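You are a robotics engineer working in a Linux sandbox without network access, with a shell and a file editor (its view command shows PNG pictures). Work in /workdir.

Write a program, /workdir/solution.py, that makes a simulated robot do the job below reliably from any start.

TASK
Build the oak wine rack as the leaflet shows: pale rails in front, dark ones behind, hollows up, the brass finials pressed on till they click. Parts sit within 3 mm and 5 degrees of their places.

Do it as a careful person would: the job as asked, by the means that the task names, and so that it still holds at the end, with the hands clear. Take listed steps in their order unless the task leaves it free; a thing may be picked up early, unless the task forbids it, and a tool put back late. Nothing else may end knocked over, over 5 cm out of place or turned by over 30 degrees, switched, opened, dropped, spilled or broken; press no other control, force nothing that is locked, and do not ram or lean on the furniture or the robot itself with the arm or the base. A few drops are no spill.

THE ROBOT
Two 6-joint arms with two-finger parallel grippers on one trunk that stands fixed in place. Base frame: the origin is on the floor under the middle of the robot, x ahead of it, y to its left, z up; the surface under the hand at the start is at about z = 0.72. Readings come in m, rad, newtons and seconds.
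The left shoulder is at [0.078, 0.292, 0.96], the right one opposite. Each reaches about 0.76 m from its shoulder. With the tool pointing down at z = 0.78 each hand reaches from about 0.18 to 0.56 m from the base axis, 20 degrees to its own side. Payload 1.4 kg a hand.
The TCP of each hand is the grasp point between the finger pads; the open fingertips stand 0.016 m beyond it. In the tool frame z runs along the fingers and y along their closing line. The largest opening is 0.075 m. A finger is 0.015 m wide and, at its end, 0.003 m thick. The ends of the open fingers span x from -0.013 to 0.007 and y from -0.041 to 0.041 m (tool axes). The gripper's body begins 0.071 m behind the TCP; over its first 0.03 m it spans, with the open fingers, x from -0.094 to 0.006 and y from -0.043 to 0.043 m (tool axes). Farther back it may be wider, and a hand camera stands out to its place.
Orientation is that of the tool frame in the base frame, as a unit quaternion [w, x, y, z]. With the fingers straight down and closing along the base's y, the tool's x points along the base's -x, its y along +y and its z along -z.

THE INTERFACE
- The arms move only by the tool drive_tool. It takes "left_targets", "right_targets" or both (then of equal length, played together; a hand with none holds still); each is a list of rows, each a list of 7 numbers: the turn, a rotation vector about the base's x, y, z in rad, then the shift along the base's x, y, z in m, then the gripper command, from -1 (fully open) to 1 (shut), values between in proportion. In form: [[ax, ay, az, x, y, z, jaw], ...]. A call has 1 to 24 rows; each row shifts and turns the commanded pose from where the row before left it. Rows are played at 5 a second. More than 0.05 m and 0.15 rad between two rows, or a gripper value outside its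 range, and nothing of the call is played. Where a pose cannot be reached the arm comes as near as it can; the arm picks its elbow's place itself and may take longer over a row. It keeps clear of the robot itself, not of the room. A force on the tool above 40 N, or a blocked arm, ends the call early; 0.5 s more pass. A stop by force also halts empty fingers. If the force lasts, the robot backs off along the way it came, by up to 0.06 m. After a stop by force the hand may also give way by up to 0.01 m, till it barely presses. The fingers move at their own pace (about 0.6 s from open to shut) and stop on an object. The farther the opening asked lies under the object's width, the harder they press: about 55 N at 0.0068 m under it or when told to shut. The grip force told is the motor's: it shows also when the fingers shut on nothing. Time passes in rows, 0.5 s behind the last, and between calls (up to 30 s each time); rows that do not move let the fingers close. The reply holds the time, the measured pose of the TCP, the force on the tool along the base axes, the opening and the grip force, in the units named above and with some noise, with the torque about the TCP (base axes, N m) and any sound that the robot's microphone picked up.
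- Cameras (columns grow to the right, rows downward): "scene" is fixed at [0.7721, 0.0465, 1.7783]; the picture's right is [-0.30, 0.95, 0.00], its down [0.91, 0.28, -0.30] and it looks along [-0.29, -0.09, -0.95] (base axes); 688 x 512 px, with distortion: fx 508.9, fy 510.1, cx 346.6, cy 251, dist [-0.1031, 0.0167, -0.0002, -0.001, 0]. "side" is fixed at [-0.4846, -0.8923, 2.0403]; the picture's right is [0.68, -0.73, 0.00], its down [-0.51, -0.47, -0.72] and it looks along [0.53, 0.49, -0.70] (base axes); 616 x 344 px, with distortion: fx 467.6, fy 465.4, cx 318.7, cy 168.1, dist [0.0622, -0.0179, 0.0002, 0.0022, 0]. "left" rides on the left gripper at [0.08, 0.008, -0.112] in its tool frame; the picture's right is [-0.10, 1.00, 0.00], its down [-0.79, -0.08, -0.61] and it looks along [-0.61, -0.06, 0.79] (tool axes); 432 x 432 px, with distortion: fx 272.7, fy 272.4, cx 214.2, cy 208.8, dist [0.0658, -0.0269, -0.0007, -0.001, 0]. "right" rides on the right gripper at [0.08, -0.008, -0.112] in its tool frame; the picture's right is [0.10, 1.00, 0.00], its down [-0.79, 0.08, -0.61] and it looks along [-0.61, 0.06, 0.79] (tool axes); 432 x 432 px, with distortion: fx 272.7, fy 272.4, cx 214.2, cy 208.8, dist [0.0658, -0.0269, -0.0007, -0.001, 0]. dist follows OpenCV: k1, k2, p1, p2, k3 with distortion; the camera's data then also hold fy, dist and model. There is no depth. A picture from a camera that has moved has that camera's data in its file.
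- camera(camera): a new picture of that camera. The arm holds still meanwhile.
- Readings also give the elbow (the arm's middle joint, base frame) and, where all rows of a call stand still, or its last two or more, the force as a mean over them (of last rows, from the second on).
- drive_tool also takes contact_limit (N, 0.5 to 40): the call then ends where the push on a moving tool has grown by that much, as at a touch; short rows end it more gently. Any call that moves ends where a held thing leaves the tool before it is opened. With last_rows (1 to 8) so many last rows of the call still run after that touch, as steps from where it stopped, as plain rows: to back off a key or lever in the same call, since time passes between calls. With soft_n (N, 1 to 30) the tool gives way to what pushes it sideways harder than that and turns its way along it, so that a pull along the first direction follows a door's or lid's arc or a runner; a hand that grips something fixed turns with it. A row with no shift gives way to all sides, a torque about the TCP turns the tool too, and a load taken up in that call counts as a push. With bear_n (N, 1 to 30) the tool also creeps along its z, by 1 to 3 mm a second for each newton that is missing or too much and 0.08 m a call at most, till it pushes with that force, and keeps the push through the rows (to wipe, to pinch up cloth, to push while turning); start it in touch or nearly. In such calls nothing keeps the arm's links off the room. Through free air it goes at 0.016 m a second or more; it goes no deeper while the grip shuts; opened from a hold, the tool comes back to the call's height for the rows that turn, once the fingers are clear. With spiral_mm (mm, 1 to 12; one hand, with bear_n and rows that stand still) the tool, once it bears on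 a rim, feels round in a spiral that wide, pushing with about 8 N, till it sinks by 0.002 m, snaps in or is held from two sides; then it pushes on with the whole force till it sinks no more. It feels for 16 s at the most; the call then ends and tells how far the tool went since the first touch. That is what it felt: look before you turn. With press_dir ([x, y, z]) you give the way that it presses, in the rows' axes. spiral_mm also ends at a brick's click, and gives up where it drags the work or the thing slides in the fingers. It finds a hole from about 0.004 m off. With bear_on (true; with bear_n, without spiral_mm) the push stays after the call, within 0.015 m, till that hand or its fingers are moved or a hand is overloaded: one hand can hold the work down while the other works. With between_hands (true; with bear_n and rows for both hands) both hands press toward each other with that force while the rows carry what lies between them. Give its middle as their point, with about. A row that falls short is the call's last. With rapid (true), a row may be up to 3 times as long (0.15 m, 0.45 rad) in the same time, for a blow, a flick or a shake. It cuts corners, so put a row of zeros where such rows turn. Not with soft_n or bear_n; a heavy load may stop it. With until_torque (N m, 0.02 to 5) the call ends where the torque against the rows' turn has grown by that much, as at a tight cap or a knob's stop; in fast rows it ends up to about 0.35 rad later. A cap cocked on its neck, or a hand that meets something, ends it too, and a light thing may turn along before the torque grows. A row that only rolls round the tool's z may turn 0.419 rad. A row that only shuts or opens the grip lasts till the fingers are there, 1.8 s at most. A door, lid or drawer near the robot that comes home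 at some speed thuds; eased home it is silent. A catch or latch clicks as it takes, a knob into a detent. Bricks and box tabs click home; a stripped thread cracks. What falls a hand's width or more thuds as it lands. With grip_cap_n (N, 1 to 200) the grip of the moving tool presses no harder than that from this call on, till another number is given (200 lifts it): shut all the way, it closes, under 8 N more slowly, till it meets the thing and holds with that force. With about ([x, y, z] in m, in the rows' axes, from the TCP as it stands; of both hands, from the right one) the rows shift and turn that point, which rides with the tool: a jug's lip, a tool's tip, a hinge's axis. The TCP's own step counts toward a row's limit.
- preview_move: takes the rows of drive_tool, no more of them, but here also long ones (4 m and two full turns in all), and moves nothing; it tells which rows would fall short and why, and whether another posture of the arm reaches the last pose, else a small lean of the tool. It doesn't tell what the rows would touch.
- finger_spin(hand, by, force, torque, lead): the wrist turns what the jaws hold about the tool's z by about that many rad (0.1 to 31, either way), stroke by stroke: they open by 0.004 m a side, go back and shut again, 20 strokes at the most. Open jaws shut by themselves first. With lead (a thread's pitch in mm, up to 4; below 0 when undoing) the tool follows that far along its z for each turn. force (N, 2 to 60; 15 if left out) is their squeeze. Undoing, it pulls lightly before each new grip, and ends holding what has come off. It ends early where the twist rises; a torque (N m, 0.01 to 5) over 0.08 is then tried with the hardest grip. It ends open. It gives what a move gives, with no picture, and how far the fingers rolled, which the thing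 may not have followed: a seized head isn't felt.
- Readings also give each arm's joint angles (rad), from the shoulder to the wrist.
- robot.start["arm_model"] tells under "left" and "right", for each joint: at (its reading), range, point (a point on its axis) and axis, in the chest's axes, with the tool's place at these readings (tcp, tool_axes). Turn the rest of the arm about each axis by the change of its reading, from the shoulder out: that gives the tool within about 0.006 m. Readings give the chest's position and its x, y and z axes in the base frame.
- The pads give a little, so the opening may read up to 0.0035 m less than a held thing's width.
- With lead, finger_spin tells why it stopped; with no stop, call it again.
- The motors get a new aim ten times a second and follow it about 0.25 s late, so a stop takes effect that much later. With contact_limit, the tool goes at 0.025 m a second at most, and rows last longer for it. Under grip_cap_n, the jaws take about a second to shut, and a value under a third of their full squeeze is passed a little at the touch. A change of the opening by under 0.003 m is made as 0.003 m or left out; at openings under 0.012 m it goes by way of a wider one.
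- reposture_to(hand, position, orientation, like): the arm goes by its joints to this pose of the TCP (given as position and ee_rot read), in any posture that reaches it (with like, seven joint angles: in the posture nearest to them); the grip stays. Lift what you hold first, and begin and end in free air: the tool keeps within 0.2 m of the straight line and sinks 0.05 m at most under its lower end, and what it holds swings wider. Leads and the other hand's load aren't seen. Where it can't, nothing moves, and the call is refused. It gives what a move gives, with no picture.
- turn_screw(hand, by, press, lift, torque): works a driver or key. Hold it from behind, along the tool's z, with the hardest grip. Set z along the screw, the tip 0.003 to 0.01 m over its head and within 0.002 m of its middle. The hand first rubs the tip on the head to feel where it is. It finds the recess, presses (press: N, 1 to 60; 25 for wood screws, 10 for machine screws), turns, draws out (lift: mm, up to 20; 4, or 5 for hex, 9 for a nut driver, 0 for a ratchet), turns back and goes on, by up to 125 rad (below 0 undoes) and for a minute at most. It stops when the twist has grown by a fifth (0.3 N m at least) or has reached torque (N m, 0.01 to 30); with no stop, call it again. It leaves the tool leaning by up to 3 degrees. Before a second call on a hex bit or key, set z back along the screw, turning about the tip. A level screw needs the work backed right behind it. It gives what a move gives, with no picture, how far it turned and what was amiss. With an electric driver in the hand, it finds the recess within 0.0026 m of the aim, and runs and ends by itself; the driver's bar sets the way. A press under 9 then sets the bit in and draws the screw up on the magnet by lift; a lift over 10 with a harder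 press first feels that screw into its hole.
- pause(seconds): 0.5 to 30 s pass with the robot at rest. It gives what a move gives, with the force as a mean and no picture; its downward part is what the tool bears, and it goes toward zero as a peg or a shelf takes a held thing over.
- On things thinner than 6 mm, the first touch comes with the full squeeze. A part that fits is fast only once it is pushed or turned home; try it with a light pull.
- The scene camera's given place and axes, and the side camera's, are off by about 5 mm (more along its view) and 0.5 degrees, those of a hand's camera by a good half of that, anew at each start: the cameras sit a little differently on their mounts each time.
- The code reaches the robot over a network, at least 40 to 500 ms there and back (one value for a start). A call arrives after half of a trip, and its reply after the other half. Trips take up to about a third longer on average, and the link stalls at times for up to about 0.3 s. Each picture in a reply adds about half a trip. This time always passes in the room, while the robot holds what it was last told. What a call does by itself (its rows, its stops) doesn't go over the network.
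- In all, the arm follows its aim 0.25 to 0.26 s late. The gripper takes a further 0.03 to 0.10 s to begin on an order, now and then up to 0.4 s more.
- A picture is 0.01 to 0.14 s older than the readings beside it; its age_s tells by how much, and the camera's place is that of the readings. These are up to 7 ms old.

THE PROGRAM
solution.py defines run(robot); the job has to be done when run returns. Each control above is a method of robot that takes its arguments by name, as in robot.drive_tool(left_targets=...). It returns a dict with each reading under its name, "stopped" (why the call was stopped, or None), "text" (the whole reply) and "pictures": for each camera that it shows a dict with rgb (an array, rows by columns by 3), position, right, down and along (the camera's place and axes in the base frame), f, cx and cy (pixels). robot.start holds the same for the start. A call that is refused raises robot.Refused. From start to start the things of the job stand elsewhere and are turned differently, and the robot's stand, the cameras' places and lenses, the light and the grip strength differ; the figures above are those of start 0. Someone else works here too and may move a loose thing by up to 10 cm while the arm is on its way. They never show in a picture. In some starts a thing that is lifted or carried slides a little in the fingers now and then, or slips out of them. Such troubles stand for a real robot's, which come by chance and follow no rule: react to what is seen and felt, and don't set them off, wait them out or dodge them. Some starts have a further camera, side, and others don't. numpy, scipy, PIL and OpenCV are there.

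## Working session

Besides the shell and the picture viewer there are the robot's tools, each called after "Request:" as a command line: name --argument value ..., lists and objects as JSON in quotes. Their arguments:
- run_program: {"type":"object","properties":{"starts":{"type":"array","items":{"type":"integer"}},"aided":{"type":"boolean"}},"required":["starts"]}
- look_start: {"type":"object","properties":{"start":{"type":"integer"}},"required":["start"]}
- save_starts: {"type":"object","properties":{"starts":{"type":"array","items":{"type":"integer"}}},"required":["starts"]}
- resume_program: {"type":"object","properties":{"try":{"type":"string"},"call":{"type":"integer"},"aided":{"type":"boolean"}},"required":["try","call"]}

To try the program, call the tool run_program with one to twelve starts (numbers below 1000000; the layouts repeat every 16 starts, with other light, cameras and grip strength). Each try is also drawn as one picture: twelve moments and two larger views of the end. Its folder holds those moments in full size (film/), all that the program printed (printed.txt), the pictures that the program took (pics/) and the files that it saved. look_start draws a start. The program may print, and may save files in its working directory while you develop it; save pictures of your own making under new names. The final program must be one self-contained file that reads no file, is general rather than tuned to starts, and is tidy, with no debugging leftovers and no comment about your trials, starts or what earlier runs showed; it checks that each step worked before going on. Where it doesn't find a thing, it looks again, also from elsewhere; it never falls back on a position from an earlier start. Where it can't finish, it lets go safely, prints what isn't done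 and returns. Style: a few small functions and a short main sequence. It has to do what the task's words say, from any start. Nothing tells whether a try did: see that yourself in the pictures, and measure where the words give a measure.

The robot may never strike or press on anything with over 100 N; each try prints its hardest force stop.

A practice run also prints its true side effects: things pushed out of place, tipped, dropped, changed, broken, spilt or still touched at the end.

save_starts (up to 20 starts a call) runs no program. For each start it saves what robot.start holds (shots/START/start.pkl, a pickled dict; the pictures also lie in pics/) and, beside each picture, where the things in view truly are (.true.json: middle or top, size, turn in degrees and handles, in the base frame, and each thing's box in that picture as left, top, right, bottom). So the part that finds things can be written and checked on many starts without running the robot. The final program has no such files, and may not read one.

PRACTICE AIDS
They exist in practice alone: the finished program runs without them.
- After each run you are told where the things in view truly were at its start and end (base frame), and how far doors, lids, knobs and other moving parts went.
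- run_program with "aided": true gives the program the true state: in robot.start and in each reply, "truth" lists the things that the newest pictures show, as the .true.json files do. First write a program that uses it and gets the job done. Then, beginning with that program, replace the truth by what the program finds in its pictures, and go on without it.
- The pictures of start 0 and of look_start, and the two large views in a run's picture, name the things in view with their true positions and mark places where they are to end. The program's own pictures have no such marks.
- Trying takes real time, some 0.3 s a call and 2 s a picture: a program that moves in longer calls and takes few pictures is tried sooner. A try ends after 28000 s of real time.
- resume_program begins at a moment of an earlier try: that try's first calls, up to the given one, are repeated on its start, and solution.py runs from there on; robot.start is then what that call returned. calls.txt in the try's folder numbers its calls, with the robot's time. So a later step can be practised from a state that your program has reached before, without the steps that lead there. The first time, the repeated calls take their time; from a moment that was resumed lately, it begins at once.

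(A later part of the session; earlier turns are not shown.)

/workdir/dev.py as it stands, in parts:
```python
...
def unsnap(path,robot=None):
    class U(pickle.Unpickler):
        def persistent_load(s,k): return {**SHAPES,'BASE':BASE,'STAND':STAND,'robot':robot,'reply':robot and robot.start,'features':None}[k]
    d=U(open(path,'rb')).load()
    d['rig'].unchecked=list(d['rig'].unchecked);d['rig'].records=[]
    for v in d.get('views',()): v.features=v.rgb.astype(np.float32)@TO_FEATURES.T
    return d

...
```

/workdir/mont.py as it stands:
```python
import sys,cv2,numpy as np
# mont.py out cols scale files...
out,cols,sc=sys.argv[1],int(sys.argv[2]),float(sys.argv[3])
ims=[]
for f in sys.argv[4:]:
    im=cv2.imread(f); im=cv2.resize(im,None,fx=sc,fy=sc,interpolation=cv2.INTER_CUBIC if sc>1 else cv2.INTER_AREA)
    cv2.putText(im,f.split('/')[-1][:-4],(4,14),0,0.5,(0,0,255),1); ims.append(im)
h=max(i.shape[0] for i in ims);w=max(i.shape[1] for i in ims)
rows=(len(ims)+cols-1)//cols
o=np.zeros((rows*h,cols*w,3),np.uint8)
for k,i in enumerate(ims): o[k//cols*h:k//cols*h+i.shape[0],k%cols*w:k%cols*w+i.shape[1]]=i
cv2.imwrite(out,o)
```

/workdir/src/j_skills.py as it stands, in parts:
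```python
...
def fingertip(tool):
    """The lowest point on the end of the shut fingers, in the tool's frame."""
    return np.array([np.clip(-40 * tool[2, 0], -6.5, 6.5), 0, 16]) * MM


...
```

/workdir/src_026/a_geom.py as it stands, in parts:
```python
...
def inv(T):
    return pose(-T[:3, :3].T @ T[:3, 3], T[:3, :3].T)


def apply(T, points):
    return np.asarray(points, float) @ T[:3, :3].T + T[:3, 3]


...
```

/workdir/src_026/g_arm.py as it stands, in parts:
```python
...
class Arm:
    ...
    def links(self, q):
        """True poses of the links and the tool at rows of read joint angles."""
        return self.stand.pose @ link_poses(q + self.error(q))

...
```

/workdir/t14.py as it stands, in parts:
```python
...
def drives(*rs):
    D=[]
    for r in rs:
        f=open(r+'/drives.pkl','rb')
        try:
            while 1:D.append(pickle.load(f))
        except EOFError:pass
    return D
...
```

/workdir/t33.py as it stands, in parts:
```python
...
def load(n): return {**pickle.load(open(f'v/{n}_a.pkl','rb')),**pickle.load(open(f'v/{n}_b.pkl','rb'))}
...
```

View /workdir/runs/027_start301/film.png

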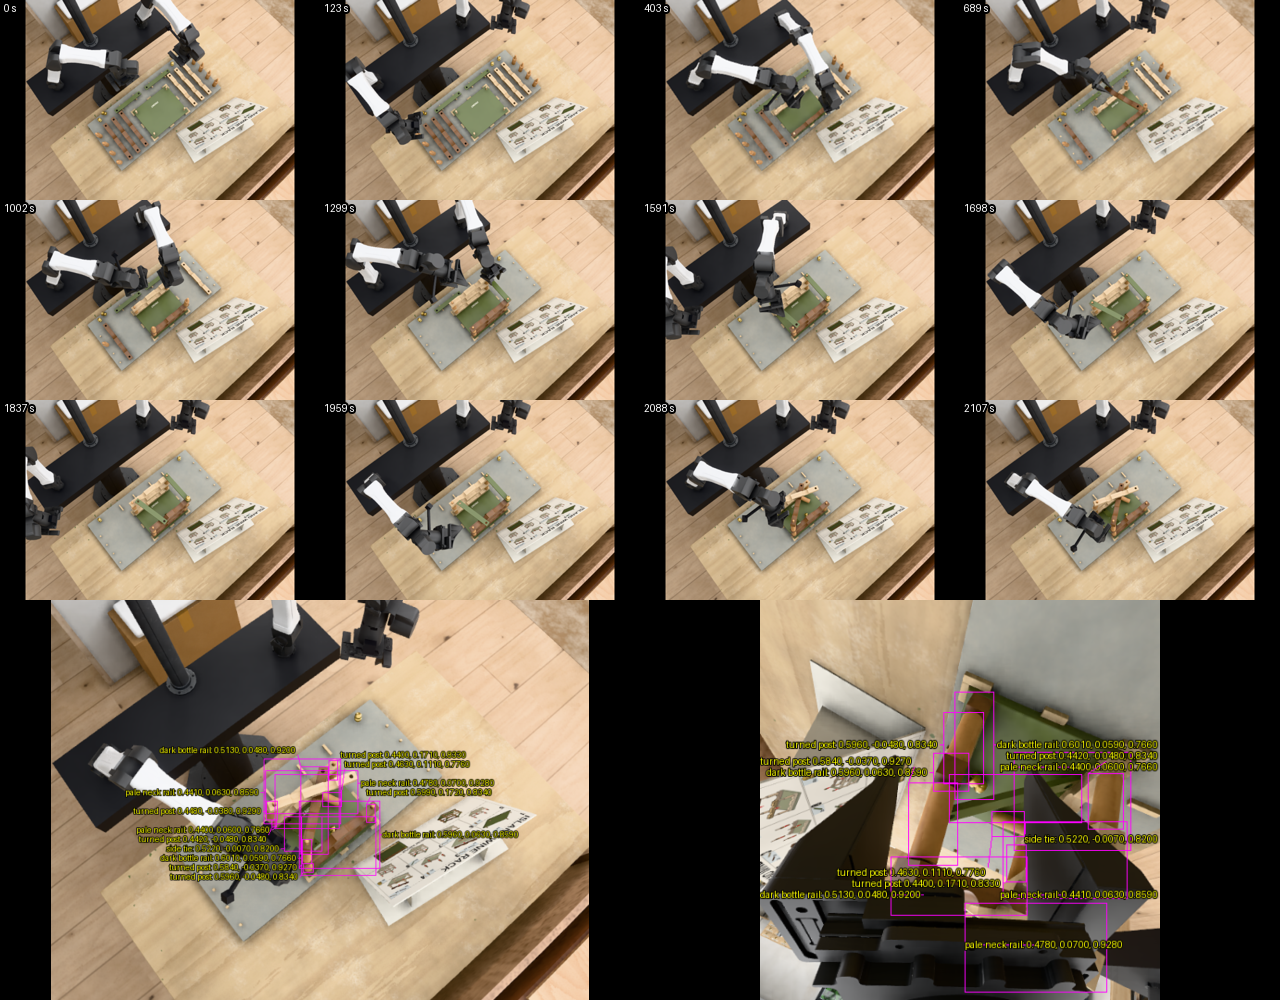

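```bash
cd /workdir && sed -n '694,790p' runs/027_start301/log.txt | cut -c1-230
```

```text
- press finial (array([0.  , 0.  , 0.01]), 0.002, (19, 25, 31, 37)) call 753
  travel right left [ 2.   10.29 -2.24  0.04 -1.64  1.11] cpu 0.0 clock 1445.9
  travel left left [  1.4  -15.02   1.77   1.03  -2.47  -0.99] cpu 0.0 clock 1447.3
 look#195 ['left'] [0.91] l d[-0.44 -0.19 -0.84  0.46  2.95  0.02] | finial 0.81 d[ 0.08 -0.06  0.05 -0.07 -0.13  0.  ] 
  slide [ -1.51  -2.01 -10.11] left [-2.57  1.63  1.74  3.23  5.46 -0.84] F [1.8, -0.2, 0.6] w 0.0
   step want [ 0.   -5.89  0.   11.44  4.85  0.  ] got [-1.13 -3.18  0.74  4.73  3.35 -0.97] lead [ -1.05 -28.45   4.02  17.19   7.64  -1.79] F [1.4, -0.8, 1.8]
   step want [0.   0.   0.   5.86 5.27 0.  ] got [-2.48 -3.98  5.89 -0.04 10.7  -0.08] lead [  1.43 -24.47  -1.87  23.09   2.21  -1.72] F [0.6, -0.3, 0.9]
  settle [-2.57  1.63  1.74  0.19  0.33 -0.05] -> [-0.66  0.75  0.68 -0.44  0.37 -0.4 ]
  slide [-0.66  0.75 -4.32] left [-2.31  1.8  -2.86 -2.   15.22 -4.48] F [2.1, -1.2, 1.8] w 0.0
   HEARD drive_tool snap call 761 F [0.5, -0.2, 0.5] [0.2, -0.5, 0.4]
  slide [ 0.3   2.1  19.52] left [-1.86  0.24  3.69  0.57  2.51  0.41] F [-3.0, 0.9, -1.6] w 0.0
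 look#196 ['left'] [0.94] l d[-0.36 -0.13  0.05  0.35  0.74 -0.86] | finial 0.85 d[ 0.02  0.01 -1.07  0.15 -1.01 -0.  ] 
  pressed True
== seat 17 finial [1] call 763 clock 1457.8 18:23:11
 look#197 ['scene'] [0.82]
  travel left left [ 6.15  4.77 -2.17  5.79  0.37 11.08] cpu 0.0 clock 1468.0
- pick [-197 -256   11] tilt90 yaw130 r p[10  0 -1] z[-1.  0. -0.] y[-0. -1. -0.] c0.40 s0
  travel right left [-1.84 -4.64 -4.5  -0.3  -1.05 -0.97] cpu 0.0 clock 1471.5
 look#198 ['right'] [0.91] r d[-0.28  0.57 -0.23 -0.47 -0.64  1.27] | finial 0.92 d[ 1.49 -2.64 -0.02  0.12 -0.14 -0.99] 
 look#199 ['right'] [0.93] r d[ 0.02 -0.05 -0.13  0.26 -0.57  0.05] | finial 0.98 d[ 0.08 -0.2   0.    0.19 -0.22 -2.21] 
  slide [  4.61  -2.01 -25.06] left [  4.14  -0.86   1.04   2.82 -12.59  -3.5 ] F [0.1, 0.6, 0.7] w 41.0
 look#200 ['right'] [0.93] r d[ 0.16 -0.28 -0.   -0.09 -0.17  0.2 ] | finial 0.97 d[ 0.08 -0.14  0.01  0.39 -0.47 -1.42] 
  slide [  4.28  -0.6  -16.63] left [ 1.5   0.39  0.84  5.14 -5.34 -2.56] F [0.4, 0.0, 0.7] w 41.0
   step want [ 0.    0.    0.   -5.55  0.    0.  ] got [ -1.09  -0.13   7.84 -13.42   0.89  -0.37] lead [-5.45 12.71 -1.3  -5.32 -8.94 -4.5 ] F [0.3, 0.1, 1.2]
   step want [ 0.   -8.49  0.    0.    0.    0.  ] got [  0.16 -14.03   1.83  -2.12  -3.57   0.18] lead [ -5.61 -10.52  -3.13  -3.2   -5.36  -4.68] F [0.3, 1.4, -0.3]
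  settle [ 1.5   0.39  0.84  0.31 -0.32 -0.15] -> [-0.63  0.27 -0.52  0.02  0.72 -0.12]
  slide [ 0.  0. 40.] left [ 0.31  0.9   0.52 -1.09  2.27  0.85] F [-0.2, 0.1, -1.0] w 20.4
 look#201 ['right'] [0.91] r d[ 0.6   0.32 -0.12  0.96 -2.49 -0.86] | finial 0.98 d[  0.57   0.52  -0.26  10.34 -13.73  -7.98] 
- place r p[10  0 -1] z[-1.  0. -0.] y[-0. -1. -0.] c0.15 s0 call 777
  travel right left [-1.03 -1.11 -8.56  0.45 -1.74  3.28] cpu 0.9 clock 1493.6
  travel left left [  0.79 -10.27   5.07   8.67   6.68  -5.22] cpu 0.0 clock 1499.2
 look#202 ['right', 'left'] [0.86, 0.9] l d[ 0.5  -0.11  1.73 -1.99 -4.73  0.29] r d[-0.   -0.53 -0.67  1.17  1.73 -0.38] | finial 0.95 d[ 0.43 -0.21 -0.36  4.9  -0.05 -0.37] 
  slide [-0.65  4.03 -8.95] left [ 0.81 -0.7   3.3   5.14 -8.91 -2.52] F [1.3, 0.4, 0.4] w 20.4
 look#203 ['right', 'left'] [0.85, 0.88] l d[ 0.   -0.03  0.09 -0.02 -0.15  0.08] r d[ 0.17 -0.48  0.14  0.34  0.13 -1.69] | finial 0.9 d[ 0.25 -0.4   0.15  0.81  0.97 -1.68] 
   step want [ 0.    0.    0.   -6.71 -7.27  0.  ] got [ -1.5    3.24   2.11 -11.32  -7.38   2.93] lead [  3.15   9.74   6.12 -11.4   -8.07   5.91] F [-0.1, -0.3, 0.2]
   step want [ 0.    0.    0.    0.    0.   -5.98] got [ 0.03  0.45 -0.15 -0.52 -2.73 -4.88] lead [  3.13   9.29   6.27 -10.88  -5.34  -5.66] F [-0.5, -0.3, 0.8]
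  settle [ 0.96 -1.05  0.78  0.19 -0.44] -> [-0.38 -0.16  0.61  0.1  -0.19]
 look#204 ['right', 'left'] [0.87, 0.89] l d[-0.02 -0.05  0.06  0.07 -0.04 -0.03] r d[-0.1  -0.02 -0.38 -0.47  0.78 -0.06] | finial 0.89 d[-0.11  0.02 -0.4  -0.    0.95 -0.06] 
   step want [ 0.   15.78  0.    0.    0.    0.  ] got [-3.34 17.13  1.56 -1.69 -1.    1.13] lead [ 4.17 12.32  0.65 -2.05 -1.24 -2.42] F [-1.0, -0.4, -0.1]
  slide [-0.73 -0.32 -2.44] left [-0.25 -0.97 -1.29 -0.06  3.69 -0.03] F [-0.8, -0.8, 1.5] w 20.4
 look#205 ['right', 'left'] [0.88, 0.88] l d[-0.04 -0.09 -0.07 -0.01  0.18  0.12] r d[ 0.23 -0.68  0.25 -0.05 -0.66 -1.5 ] | finial 0.79 d[ 0.22 -0.69  0.29 -0.2  -1.03 -1.5 ] 
  slide [-38.86 -22.7    0.33] left [-0.91 -0.13  2.81  1.53 -4.12  4.87] F [1.3, 0.9, -0.2] w 41.5
 look#206 ['right', 'left'] [0.87, 0.89] l d[-0.02 -0.03  0.04 -0.06  0.01 -0.01] r d[-0.   -0.05  0.2   0.09 -0.62  0.08] | finial 0.86 d[-0.02  0.07  1.16  0.09  0.16  0.  ] 
  heights [1.18] astray 0.1
- press finial (array([0.  , 0.  , 0.01]), 0.002, (19, 25, 31, 37)) call 797
  travel left left [ 1.92  6.92 -6.    8.85  3.5  -2.9 ] cpu 0.0 clock 1519.2
  travel right left [  0.5    6.96 -12.97  10.66   0.19  -4.53] cpu 0.1 clock 1522.9
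 look#207 ['right'] [0.76] r d[ 0.2  -0.63  0.02  0.68 -0.32 -0.15] | finial 0.68 d[ 0.17 -0.02  0.04  0.69 -0.34 -0.  ] 
  slide [  0.88   0.24 -17.75] left [-0.79 -0.71  1.73 -6.29  8.87 -5.38] F [-0.8, -0.1, 0.2] w 0.0
   step want [  0.     0.   -11.2   18.89  -3.83   0.  ] got [-0.54  0.8  -8.32 20.2  -1.56 -0.01] lead [ -2.84  15.94 -13.31  13.86 -10.18  -5.05] F [-3.2, -0.4, -1.0]
   step want [ 0.    0.   -5.77  0.   -3.6   3.24] got [-0.42  0.2  -3.6   6.28 -3.62  7.28] lead [ -2.42  15.74 -15.47   7.58 -10.15   1.09] F [-2.1, -0.4, -1.1]
   step want [  0.     0.     0.   -10.13   0.     0.  ] got [-0.02  0.48 -2.9  -4.85 -0.61 -0.18] lead [ -2.4   15.26 -12.57 -14.26  -9.55   1.27] F [-3.6, 0.2, -0.9]
  settle [-0.79 -0.71  1.73 -0.38  0.53 -0.32] -> [ 0.51 -0.4   0.37 -0.29 -0.3  -0.19]
  slide [ 0.51 -0.4  -4.63] left [-2.53 -0.64 -3.15 -7.61 17.4  -4.16] F [2.2, 1.1, 2.7] w 0.0
   HEARD drive_tool thud call 806 F [0.3, 0.8, 1.5] [-0.1, -0.4, -1.6]
  slide [-2.04  3.83 40.72] left [-1.81  2.42  1.99  7.3   0.95 12.76] F [1.4, -0.4, 0.1] w 0.0
 look#208 ['right'] [0.26] r d[0. 0. 0. 0. 0. 0.] | finial 0.07 d[0. 0. 0. 0. 0. 0.] 
  slide [ -1.67   2.15 -15.31] left [-0.2  -0.13  3.    2.14  0.64  4.01] F [3.4, 0.3, 0.7] w 0.0
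   step want [  0.     0.   -11.58  11.56   0.     0.  ] got [-0.16 -0.43 -0.31  3.01 -0.35 -0.14] lead [  0.83 -11.72 -26.97  21.    16.24  -6.18] F [0.3, 0.7, -1.3]
   step want [  0.     0.   -10.69   9.75   0.     0.  ] got [  0.21   0.22 -10.26   7.51   0.51   0.31] lead [  0.62 -11.94 -27.4   23.24  15.73  -6.49] F [-1.0, -0.4, -0.6]
  settle [-0.2  -0.13  3.    0.13  0.04  0.24] -> [-0.06 -0.17  0.58  0.11  0.06  0.23]
  slide [-0.06 -0.17 -4.42] left [-0.28 -1.1  -3.68 -4.41  9.94 -3.87] F [0.6, 0.5, 0.9] w 0.0
  slide [ 4.26 -1.51 30.55] left [ 1.21 -1.35 -3.26 -4.3   6.53 -9.17] F [-3.5, -0.3, 0.0] w 0.0
 look#209 ['right'] [0.27] r d[0. 0. 0. 0. 0. 0.] | finial 0.01 d[0. 0. 0. 0. 0. 0.] 
  slide [  1.08  -1.23 -20.19] left [ 0.27 -0.63  2.75  2.93 -5.73 -2.62] F [3.6, 0.3, 1.4] w 0.0
   step want [ -3.89   0.     0.   -10.42  13.84   5.54] got [ -3.02  -3.79  14.41 -18.12  17.05   3.4 ] lead [ -5.44 -14.75  -1.42 -10.64  10.5    7.18] F [2.8, 0.9, 0.3]
   step want [  0.     0.   -14.64  14.34 -11.86   0.  ] got [ -2.8   -7.19 -10.87  18.03 -15.62   5.04] lead [ -2.65  -7.56 -20.4    9.77  -6.39   2.14] F [1.3, 1.2, -0.1]
   step want [  4.6    0.     0.     0.   -14.36  -5.8 ] got [  5.77   0.1   -9.09   4.61 -13.67  -3.3 ] lead [  2.56  -7.66 -11.32   5.16  -7.08  -8.1 ] F [-1.9, 0.5, -0.3]
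   step want [  7.07   0.     0.    13.73 -12.89 -13.26] got [  4.84  -0.41  -0.22  11.11 -11.13 -13.35] lead [  4.79  -7.25 -11.1   10.51  -8.83  -8.01] F [-0.4, -0.1, -0.7]
   step want [ 3.88  0.    0.    4.31 -3.27 -3.35] got [ 4.07  0.12 -3.02 11.72 -6.76 -3.51] lead [ 4.61 -7.37 -8.08  3.1  -5.35 -7.85] F [-1.2, -0.6, -0.2]
  settle [ 0.27 -0.63  2.75  0.18 -0.34 -0.16] -> [ 0.69  0.44 -0.56  1.52 -0.07  0.81]
  slide [ 0.69  0.44 -5.56] left [ 2.1  -2.69 -0.24  2.41  1.88 -7.57] F [-2.1, -0.5, -0.4] w 0.0
   STOP drive_tool stopped in row 6 (right hand): the arm was blocked (hand on something outside); the commanded pose is now the measured one call 823
  slide [ 5.85 -5.42 30.22] left [ 0.1  -1.7  -0.67 -5.63  5.87 -7.52] F [-1.5, -0.4, -1.5] w 0.0
 look#210 ['right'] [0.25] r d[0. 0. 0. 0. 0. 0.] | finial 0.1 d[0. 0. 0. 0. 0. 0.] 
  slide [  0.04  -1.62 -17.82] left [  0.49  -0.72   6.21   1.64 -11.03   0.34] F [1.5, 0.0, 0.0] w 0.0
   step want [  0.     0.   -23.39  20.37  -1.98  -5.05] got [ -0.12  -1.55 -15.8   10.87  -0.95  -2.45] lead [ -4.21 -12.72 -21.79  18.99  -9.3   -9.55] F [-1.0, 1.1, -2.0]
  settle [ 0.49 -0.72  6.21  0.1  -0.66  0.02] -> [-0.13 -0.73  1.39  0.06 -0.28  0.07]
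  slide [-0.13 -0.73 -3.61] left [ 0.7  -0.39  0.65  2.94  2.07 -1.56] F [0.6, -0.8, 0.1] w 0.0
   STOP drive_tool stopped in row 6 (right hand): the arm was blocked (hand on something outside); the commanded pose is now the measured one call 830
  slide [23.18  7.57 65.07] left [-1.8  -0.1  -5.27 -4.82 15.94 -3.51] F [-2.8, -0.2, -0.6] w 0.0
 look#211 ['right'] [0.53] r d[ 1.   -5.6  -2.63  4.69 17.74 -8.35] | finial 0.57 d[-21.5   -9.21   3.09  -2.81   0.08  -1.68] 
  pressed False
- RECOVER the finial does not click call 833
  travel right left [-0.78 -0.1   3.91 -4.27  1.17 -6.4 ] cpu 1.3 clock 1583.5
  travel left left [ 4.25  5.16 -6.75  3.62 -0.76  4.78] cpu 0.1 clock 1590.8
 look#212 ['left', 'scene'] [0.51, 0.72] l d[-0.05  0.91  0.31  2.14 -0.48  2.25] | finial 0.03 d[-0.07 -0.8   0.08 -0.05  0.16 -0.31] 
  travel left left [-2.09  5.41  3.68 -7.32  0.75 -6.39] cpu 0.9 clock 1600.5
  travel right left [-1.78 -4.66  2.7  -2.81  0.78  0.14] cpu 0.0 clock 1605.2
 look#213 ['right', 'scene'] [0.62, 0.77] r d[-0.27  0.86  1.4  -1.29 -4.24  3.05] | finial 0.39 d[20.12  1.9   0.    0.48  0.57  0.09] 
  travel right left [-1.71  9.49 -4.89  5.1  -1.61 -3.47] cpu 0.0 clock 1613.1
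 look#214 ['scene'] [0.77]
  ODD side tie [  0. -99. 228.] {'yaw': -82.0, 'tilt': 0}
  lost []
== seat 17 finial [1] call 846 clock 1613.1 18:28:42
  heights [4.37] astray 8.2
- press finial (array([0.  , 0.  , 0.01]), 0.002, (19, 25, 31, 37)) call 846
```

```bash
cd /workdir && o=runs/027_start301/o; python3 mont.py /tmp/m.png 3 0.9 $o/196_left.jpg $o/207_right.jpg $o/208_right.jpg $o/209_right.jpg $o/210_right.jpg $o/211_right.jpg; cat > t57.py <<'EOF'
import dev
from dev import *
r=sys.argv[1];f=open(r+'/drives.pkl','rb');D=[]
while True:
    try: D.append(pickle.load(f))
    except EOFError: break
s=unsnap(r+'/s/%03d.pkl'%int(sys.argv[2]));rig=s['rig']
for d in D:
    if int(sys.argv[3])<=d['n']<=int(sys.argv[4]):
        arm=rig.arms[d['side']=='right'];T0,T1=arm.links(d['q0'])[6,0],arm.links(d['q'])[6,0]
        tip=lambda T:apply(inv(rig.base.pose),apply(T,fingertip(T)))*1e3
        print(d['n'],d['side'],d['who'][:22],'tip',tip(T0).round(1),'->',tip(T1).round(1),'z',T1[:3,2],'y',T1[:3,1],'q',d['q'],'maxlead',(d['aims']-d['aim0'])[np.abs(d['aims']-d['aim0']).sum(1).argmax()])
EOF
python3 t57.py runs/027_start301 207 800 808;python3 t57.py runs/027_start301 195 760 762
```

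```text
801 right follow/slide/slide tip [  78.9 -109.1  283. ] -> [  80.8 -108.8  263.2] z [ 0.23  0.92 -0.32] y [-0.96  0.27  0.08] q [ 0.19  0.79 -0.58  0.46  1.05 -0.56] maxlead [ 0.   -0.    0.1  -0.09 -0.   -0.  ]
802 right step/settle/settle tip [  80.8 -108.8  263.2] -> [  79.4 -109.5  263.3] z [ 0.23  0.92 -0.33] y [-0.96  0.27  0.09] q [ 0.19  0.79 -0.59  0.48  1.05 -0.56] maxlead [ 0.    0.   -0.02  0.02 -0.01  0.  ]
803 right step/settle/settle tip [  79.4 -109.5  263.3] -> [  79.2 -110.1  263.5] z [ 0.23  0.92 -0.33] y [-0.96  0.27  0.1 ] q [ 0.19  0.79 -0.6   0.49  1.05 -0.55] maxlead [ 0.    0.   -0.01  0.   -0.    0.01]
804 right step/settle/settle tip [  79.2 -110.1  263.5] -> [  80.4 -109.9  264.8] z [ 0.23  0.92 -0.33] y [-0.96  0.27  0.09] q [ 0.19  0.79 -0.6   0.48  1.05 -0.55] maxlead [ 0.    0.    0.   -0.03  0.    0.  ]
805 right follow/slide/slide tip [  80.4 -109.9  264.8] -> [  83.5 -109.8  263.8] z [ 0.24  0.92 -0.32] y [-0.96  0.27  0.07] q [ 0.19  0.79 -0.58  0.45  1.05 -0.56] maxlead [ 0.   -0.03  0.04 -0.02 -0.01 -0.01]
806 right press/g/drive_home tip [  83.5 -109.8  263.8] -> [  82.5 -114.8  240.1] z [ 0.24  0.9  -0.36] y [-0.95  0.3   0.11] q [ 0.18  0.81 -0.56  0.47  1.02 -0.56] maxlead [ 0.    0.13  0.09  0.23 -0.17 -0.01]
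807 right follow/slide/slide tip [  82.5 -114.8  240.1] -> [  80.5 -109.4  281.4] z [ 0.24  0.91 -0.34] y [-0.96  0.28  0.09] q [ 0.19  0.8  -0.67  0.55  1.03 -0.55] maxlead [ 0.    0.   -0.12  0.12  0.02  0.  ]
760 left follow/slide/slide tip [ 80.6 108.8 265. ] -> [ 83.4 109.9 263.8] z [ 0.62 -0.1  -0.78] y [0.17 0.99 0.  ] q [-0.27  0.61 -0.62  0.79  0.09 -0.04] maxlead [ 0.01 -0.01  0.03 -0.05 -0.03  0.01]
761 left press/g/drive_home tip [ 83.4 109.9 263.8] -> [ 80.9 110.  263.4] z [ 0.62 -0.11 -0.78] y [ 0.18  0.98 -0.  ] q [-0.27  0.6  -0.6   0.79  0.08 -0.03] maxlead [-0.    0.12  0.09  0.23 -0.01 -0.  ]
762 left follow/slide/slide tip [ 80.9 110.  263.4] -> [ 82.8 111.9 278.5] z [ 0.61 -0.11 -0.79] y [ 0.17  0.98 -0.  ] q [-0.27  0.66 -0.76  0.9   0.07 -0.03] maxlead [ 0.01  0.08 -0.17  0.14 -0.   -0.  ]
```

View /tmp/m.png

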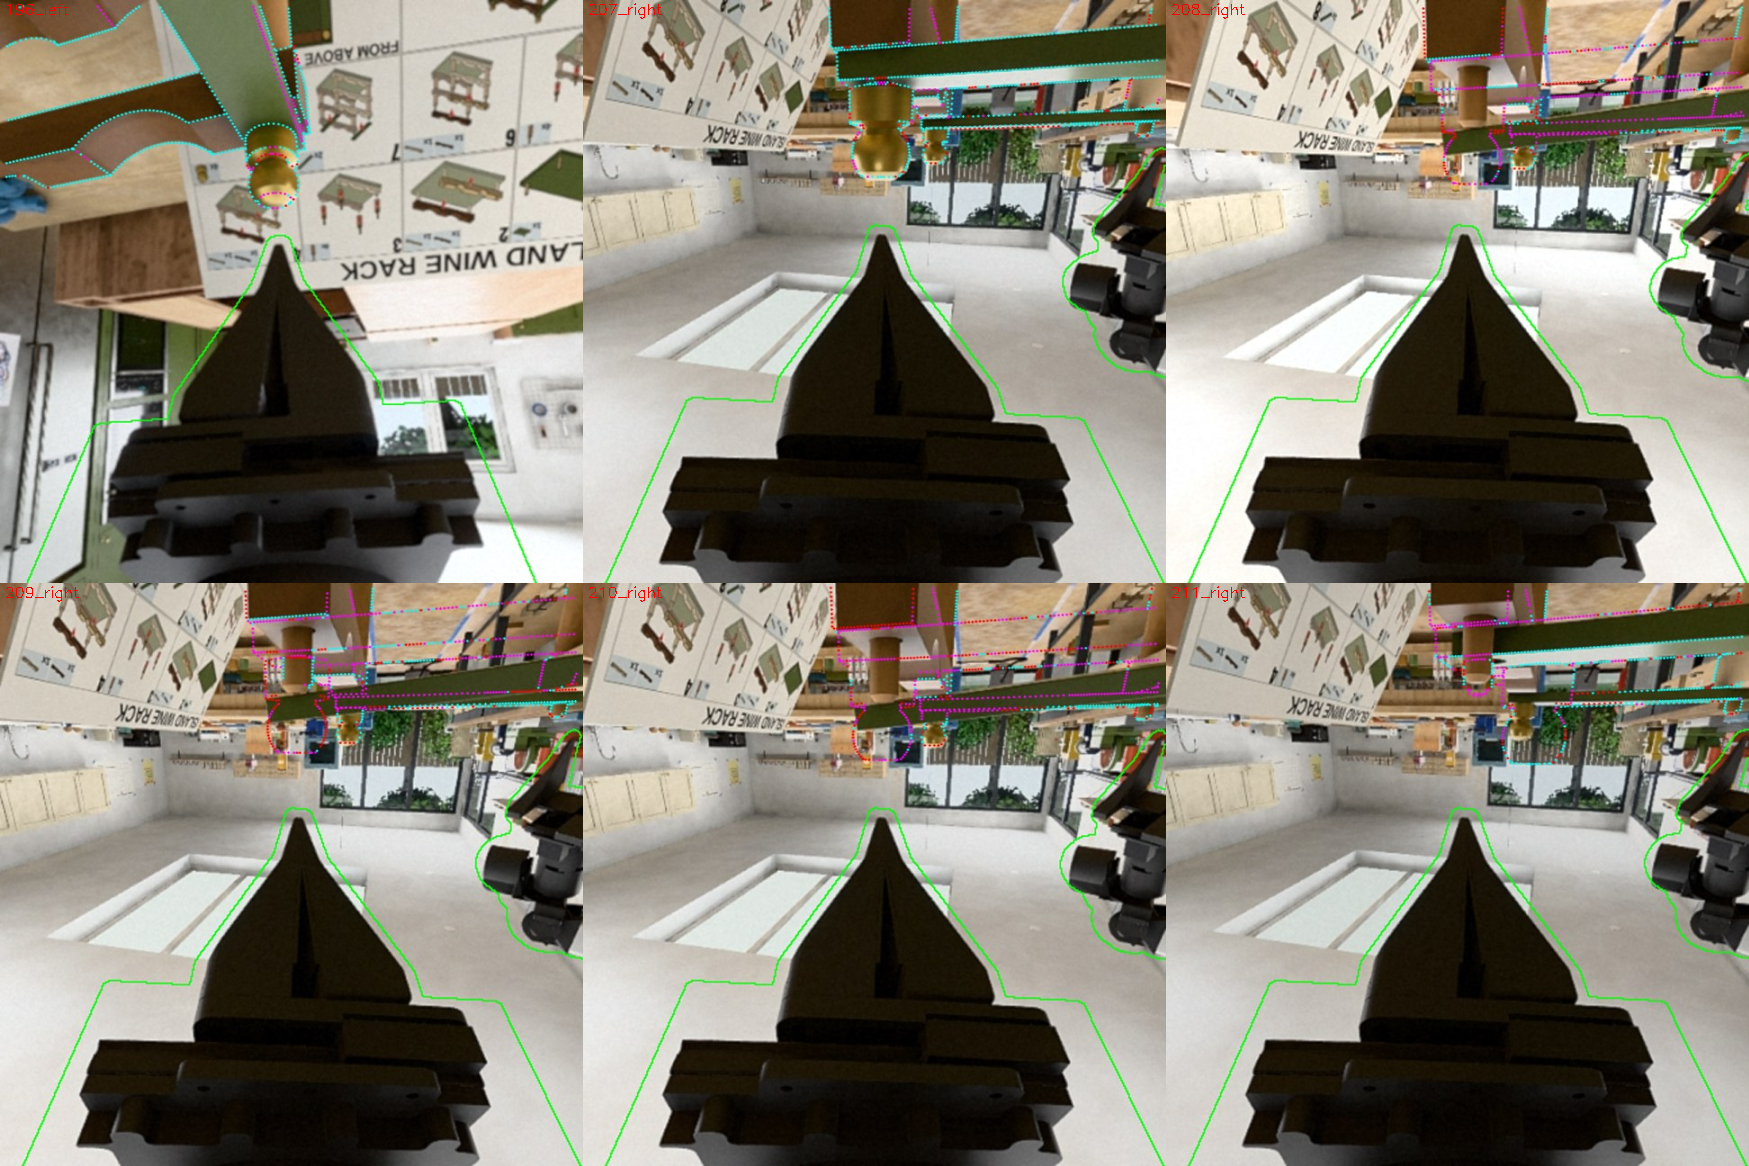

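```bash
cd /workdir && L=runs/027_start302/log.txt; n=$(grep -n "== seat 6" $L | head -1 | cut -d: -f1); tail -n +$n $L | grep -v "step want\|  settle\|  slide\|travel" | cut -c1-215 | head -75
```

```text
== seat 6 dark rail [0, 1] call 220 clock 473.3 17:51:12
 look#64 ['scene'] [0.87]
- pick [ -20 -236   12] tilt0 yaw0 r p[0 0 9] z[-0.6  0.  -0.8] y[-0. -1. -0.] c0.41 s0
 look#65 ['right'] [0.97] r d[ 0.86 -0.33  0.3  -2.56 -2.82 -1.19] | dark rail 1.0 d[ 0.   -0.05 -0.04  0.2  -0.09  0.27] est-true [-0.15 -0.15  0.22] tilt 0
 look#66 ['right'] [0.93] r d[ 0.51  1.02  0.68  3.73 -1.69  0.64] | dark rail 0.93 d[ 0.1   0.01 -0.05  0.09 -0.12 -0.37] est-true [-0.05 -0.14  0.17] tilt 0
   STOP drive_tool stopped in row 6 (right hand): the held thing left the tool; the commanded pose is now the measured one call 231
  LOSE dark rail [ -16 -235   56] tilt1 yaw-180
- RECOVER the part has slipped out of the fingers call 232
 look#67 ['scene'] [0.88]
  found | dark rail | 0.86? [ -20 -235   12] tilt0 yaw0
- survey None [-0.02 -0.24  0.01]
 look#68 ['right'] [0.89] r d[-0.54  0.64 -0.67  2.25  2.06 -0.62]
  found | dark rail | 0.91 [ -19 -235   12] tilt0 yaw1 | (L 0.26 [  -2 -367   10] tilt22 yaw1)
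  lost []
== seat 6 dark rail [0, 1] call 238 clock 513.9 17:52:12
 look#69 ['scene'] [0.89]
- pick [ -20 -292   12] tilt1 yaw0 r p[0 0 9] z[-0.6  0.  -0.8] y[-0. -1. -0.] c0.67 s0
 look#70 ['right'] [0.95] r d[ 1.3  -0.12  1.09 -0.86 -4.62 -1.15] | dark rail 0.97 d[-0.03 -0.11 -0.01  0.28 -0.02  0.28] est-true [-0.   -0.1   0.06] tilt 0
 look#71 ['right'] [0.91] r d[ 0.04  0.14 -0.11  0.56  0.4   0.08] | dark rail 0.95 d[ 0.    0.03 -0.03  0.2  -0.07 -0.76] est-true [ 0.   -0.07  0.03] tilt 0
 look#72 ['right'] [0.94] r d[ 0.03 -0.12 -0.39  0.24  0.22 -1.39] | dark rail 0.87 d[ 0.45 -0.06 -0.6   5.9   0.4  -1.59] est-true [0.55 0.23 0.12] tilt 0
- place r p[-1  0  9] z[-0.6  0.  -0.8] y[ 0. -1. -0.] c0.17 s0 call 248
   STOP drive_tool stopped in row 15 (right hand): the held thing left the tool; the commanded pose is now the measured one call 249
  LOSE dark rail [  24 -213   78] tilt16 yaw-151
- RECOVER the part has slipped out of the fingers call 250
 look#73 ['scene'] [0.86]
  none | dark rail | 0.41 [  -4 -193   12] tilt0 yaw19 | 0.28 [-21 268  12] tilt0 yaw0
- survey None [-0.03 -0.24  0.  ]
 look#74 ['right'] [0.86] r d[-0.08  0.61 -0.48  1.7   0.52 -0.41]
  none | dark rail | 0.41L [   5 -191   41] tilt96 yaw28 | 0.25 [  10 -179   12] tilt0 yaw15
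- survey None [ 0.11 -0.24  0.  ]
 look#75 ['right'] [0.88] r d[ 0.57 -0.79 -0.07 -3.38 -1.88 -0.82]
  found | dark rail | 0.62L [  -4 -191   26] tilt161 yaw20
  ODD dark bottle rail [  -5. -192.   29.] {'yaw': 20.0, 'tilt': 70}
  lost []
== seat 6 dark rail [0, 1] call 258 clock 558.8 17:53:33
 look#76 ['scene'] [0.88]
- pick [  -5 -192   27] tilt161 yaw20 r p[90  0 -9] z[-0.5  0.   0.9] y[0. 1. 0.] c0.41 s0
 look#77 ['right'] [0.82] r d[-0.55  0.2   0.11  0.45  0.92  1.51] | dark rail 0.63 d[ 0.12  0.42  1.01 20.79 16.51 -3.39] est-true [ 0.17  0.18 -0.81] tilt 70
 look#78 ['right'] [0.81] r d[ 0.19  0.21  0.57  0.92 -0.45 -0.55] | dark rail 0.62 d[ 0.05  0.1   0.03  1.73 -0.13  0.78] est-true [ 0.22  0.29 -0.78] tilt 70
 look#79 ['right'] [0.88] r d[-0.02 -0.55 -0.41 -4.02 -0.34  1.04] | dark rail 0.7 d[ 0.92 -0.23  0.26 -2.31 -2.21  2.44] est-true [ 0.18  0.59 -0.1 ] tilt 71
- hand_over l p[ 0 -4  4] z[ 0.1  0.7 -0.7] y[0.  0.7 0.7] c0.17 s0 [  65 -112  234] tilt133 yaw-163 call 269
 look#80 ['left', 'right'] [0.21, 0.62] l d[0. 0. 0. 0. 0. 0.] r d[0. 0. 0. 0. 0. 0.] | dark rail 0.21 d[0. 0. 0. 0. 0. 0.] est-true [-0.62 -0.03 -0.91] tilt 45
- RECOVER the dark rail is not seen where it should be call 274
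 look#81 ['scene'] [0.88]
  ODD dark bottle rail [ -66. -339.  255.] {'yaw': 50.0, 'tilt': 87}
  lost []
== seat 6 dark rail [0, 1] call 281 clock 621.4 17:55:23
- hand_over l p[ 0 -4  4] z[ 0.1  0.7 -0.7] y[0.  0.7 0.7] c0.17 s0 [  79 -180  265] tilt138 yaw-177 call 281
 look#82 ['left', 'right'] [0.02, 0.59] l d[0. 0. 0. 0. 0. 0.] r d[0. 0. 0. 0. 0. 0.] | dark rail 0.17 d[0. 0. 0. 0. 0. 0.] est-true [-1.16 -0.87 -0.78] tilt 49
- RECOVER the dark rail is not seen where it should be call 287
 look#83 ['scene'] [0.88]
  ODD dark bottle rail [ -67. -339.  254.] {'yaw': 50.0, 'tilt': 87}
  lost []
== seat 6 dark rail [0, 1] call 294 clock 665.0 17:56:21
- hand_over l p[ 0 -4  4] z[ 0.5  0.6 -0.6] y[0.  0.7 0.7] c0.16 s0 [-136   87  208] tilt118 yaw-37 call 294
 look#84 ['left', 'right'] [0.78, 0.88] l d[ 0.34 -0.21  0.8   0.34 -6.95 -1.26] r d[ 0.71  0.35  1.63  1.53 -1.3  -1.15] | dark rail 0.64 d[ 1.23  0.05  1.5  -1.08 -2.36 -5.12] est-true [ 0.9  -1.03  0.67] tilt 148
 look#85 ['left', 'right'] [0.72, 0.89] l d[-0.13 -0.11  0.08 -0.58  0.14 -0.23] r d[ 0.04  0.01  0.06 -0.4  -0.01  0.16] | dark rail 0.57 d[-0.06 -0.07  0.05 -0.91  0.56  1.56] est-true [ 0.51 -1.    0.64] tilt 148
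 look#86 ['left', 'right'] [0.7, 0.87] l d[-0.48  0.21 -0.3   2.69  2.9   0.1 ] r d[ 0.34  0.09  0.24  0.19 -0.9  -0.4 ] | dark rail 0.55 d[-0.62  0.86 -0.07 12.19 -7.25 -4.11] est-true [0.93 0.65 0.44] tilt 148
- place l p[ 0 -3  3] z[ 0.5  0.6 -0.6] y[-0.   0.7  0.7] c0.06 s0 call 312
 look#87 ['left', 'right', 'scene'] [0.77, 0.9, 0.85] l d[ 0.08  1.07 -1.15  2.24  4.45  2.81] r d[-0.28 -0.31  0.65 -0.59 -1.14  0.05] | dark rail 0.62 d[ 0.26  1.   -1.28 -2.32  0.51  3.46] est-true [-1.24 -0.61  
 look#88 ['left', 'right'] [0.78, 0.9] l d[-0.04 -0.18  0.28 -0.02 -0.39 -0.47] r d[-0.11 -0.06  0.21 -0.21  0.26 -0.24] | dark rail 0.61 d[ 0.01 -0.15  0.34 -0.3  -2.17  0.37] est-true [-1.27 -0.31  1.39] tilt 91
 look#89 ['left', 'right'] [0.78, 0.89] l d[-0.3  -0.3  -0.27 -0.53  1.55 -1.01] r d[-0.11 -0.01  0.06 -0.08  0.59 -0.  ] | dark rail 0.58 d[-0.28 -0.34 -0.26  6.92  2.62  7.81] est-true [-0.64 -0.09  1.98] tilt 91
 look#90 ['left', 'right'] [0.76, 0.89] l d[ 0.62  0.6   0.11  0.36 -0.87  1.85] r d[-0.07  0.03  0.03 -0.04  0.51  0.06] | dark rail 0.58 d[ 0.64  0.59  0.14  0.91 -0.43  3.22] est-true [-0.87 -0.43  2.36] tilt 91
 look#91 ['left', 'right'] [0.77, 0.9] l d[ 0.04  0.16 -0.12  0.31  0.36  0.9 ] r d[-0.03  0.03  0.05 -0.07  0.23  0.04] | dark rail 0.6 d[ 0.04  0.18 -0.07  1.1   0.06  1.97] est-true [-1.15 -0.09  1.63] tilt 92
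 look#92 ['left', 'right'] [0.76, 0.88] l d[ 0.12  0.1  -0.13  0.75 -0.27 -0.18] r d[-0.03  0.04  0.05  0.03  0.08  0.03] | dark rail 0.58 d[ 0.01  0.16 -0.02 13.63  0.79 12.14] est-true [-0.16 -0.11  1.5 ] tilt 91
 look#93 ['left', 'right'] [0.76, 0.89] l d[-0.37 -0.39 -0.11 -1.63  1.75 -1.65] r d[-0.04  0.03  0.05  0.07  0.09  0.07] | dark rail 0.56 d[-0.41 -0.4  -0.09 -0.31  2.18 -0.53] est-true [-1.09 -0.19  2.28] tilt 91
 look#94 ['left', 'right'] [0.74, 0.88] l d[ 0.07 -0.    0.05 -0.15  0.    0.19] r d[-0.03  0.03  0.02 -0.01  0.05  0.09] | dark rail 0.54 d[ 0.06 -0.03 -0.01  3.98  0.44  4.74] est-true [-0.2   0.03  1.69] tilt 91
 look#95 ['left', 'right'] [0.77, 0.89] l d[ 0.08  0.07  0.02 -0.14  0.1   0.42] r d[-0.01  0.03  0.05  0.04 -0.1   0.09] | dark rail 0.56 d[0.07 0.07 0.06 1.35 0.47 1.77] est-true [-0.5   0.11  2.13] tilt 91
 look#96 ['left', 'right'] [0.79, 0.89] l d[ 0.4   0.59  0.06  1.54 -1.26  1.44] r d[-0.09  0.21  0.21 -0.6  -0.59  0.72] | dark rail 0.61 d[ 0.35 -0.1  -0.15  9.1  10.83 10.98] est-true [-0.53 -0.6   1.44] tilt 91
 look#97 ['left', 'right'] [0.78, 0.89] l d[-0.2  -0.34  0.04 -0.31  0.2  -0.34] r d[-0.01  0.09  0.05 -0.14  0.2  -0.01] | dark rail 0.65 d[-0.2  -0.41 -0.05 -1.12  1.68 -1.34] est-true [-0.62 -1.32  1.21] tilt 91
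 look#98 ['left', 'right'] [0.77, 0.89] l d[-0.   -0.07  0.12 -0.2  -0.23  0.05] r d[ 0.01  0.01  0.07 -0.17 -0.03 -0.04] | dark rail 0.65 d[-0.01 -0.14  0.08 -0.82  0.83 -0.54] est-true [-0.53 -1.28  1.25] tilt 91
 look#99 ['left', 'right'] [0.8, 0.88] l d[-0.2  -0.21 -0.02 -1.1   1.28 -0.61] r d[-0.02  0.04  0.07 -0.02  0.05  0.05] | dark rail 0.64 d[-0.2  -0.25 -0.04 -1.11  1.52 -0.09] est-true [-0.5  -1.22  1.28] tilt 92
- RECOVER the dark rail does not go over its pegs call 396
 look#100 ['scene'] [0.87]
  ODD dark bottle rail [-121.  383.  278.] {'yaw': 131.0, 'tilt': 137}
```

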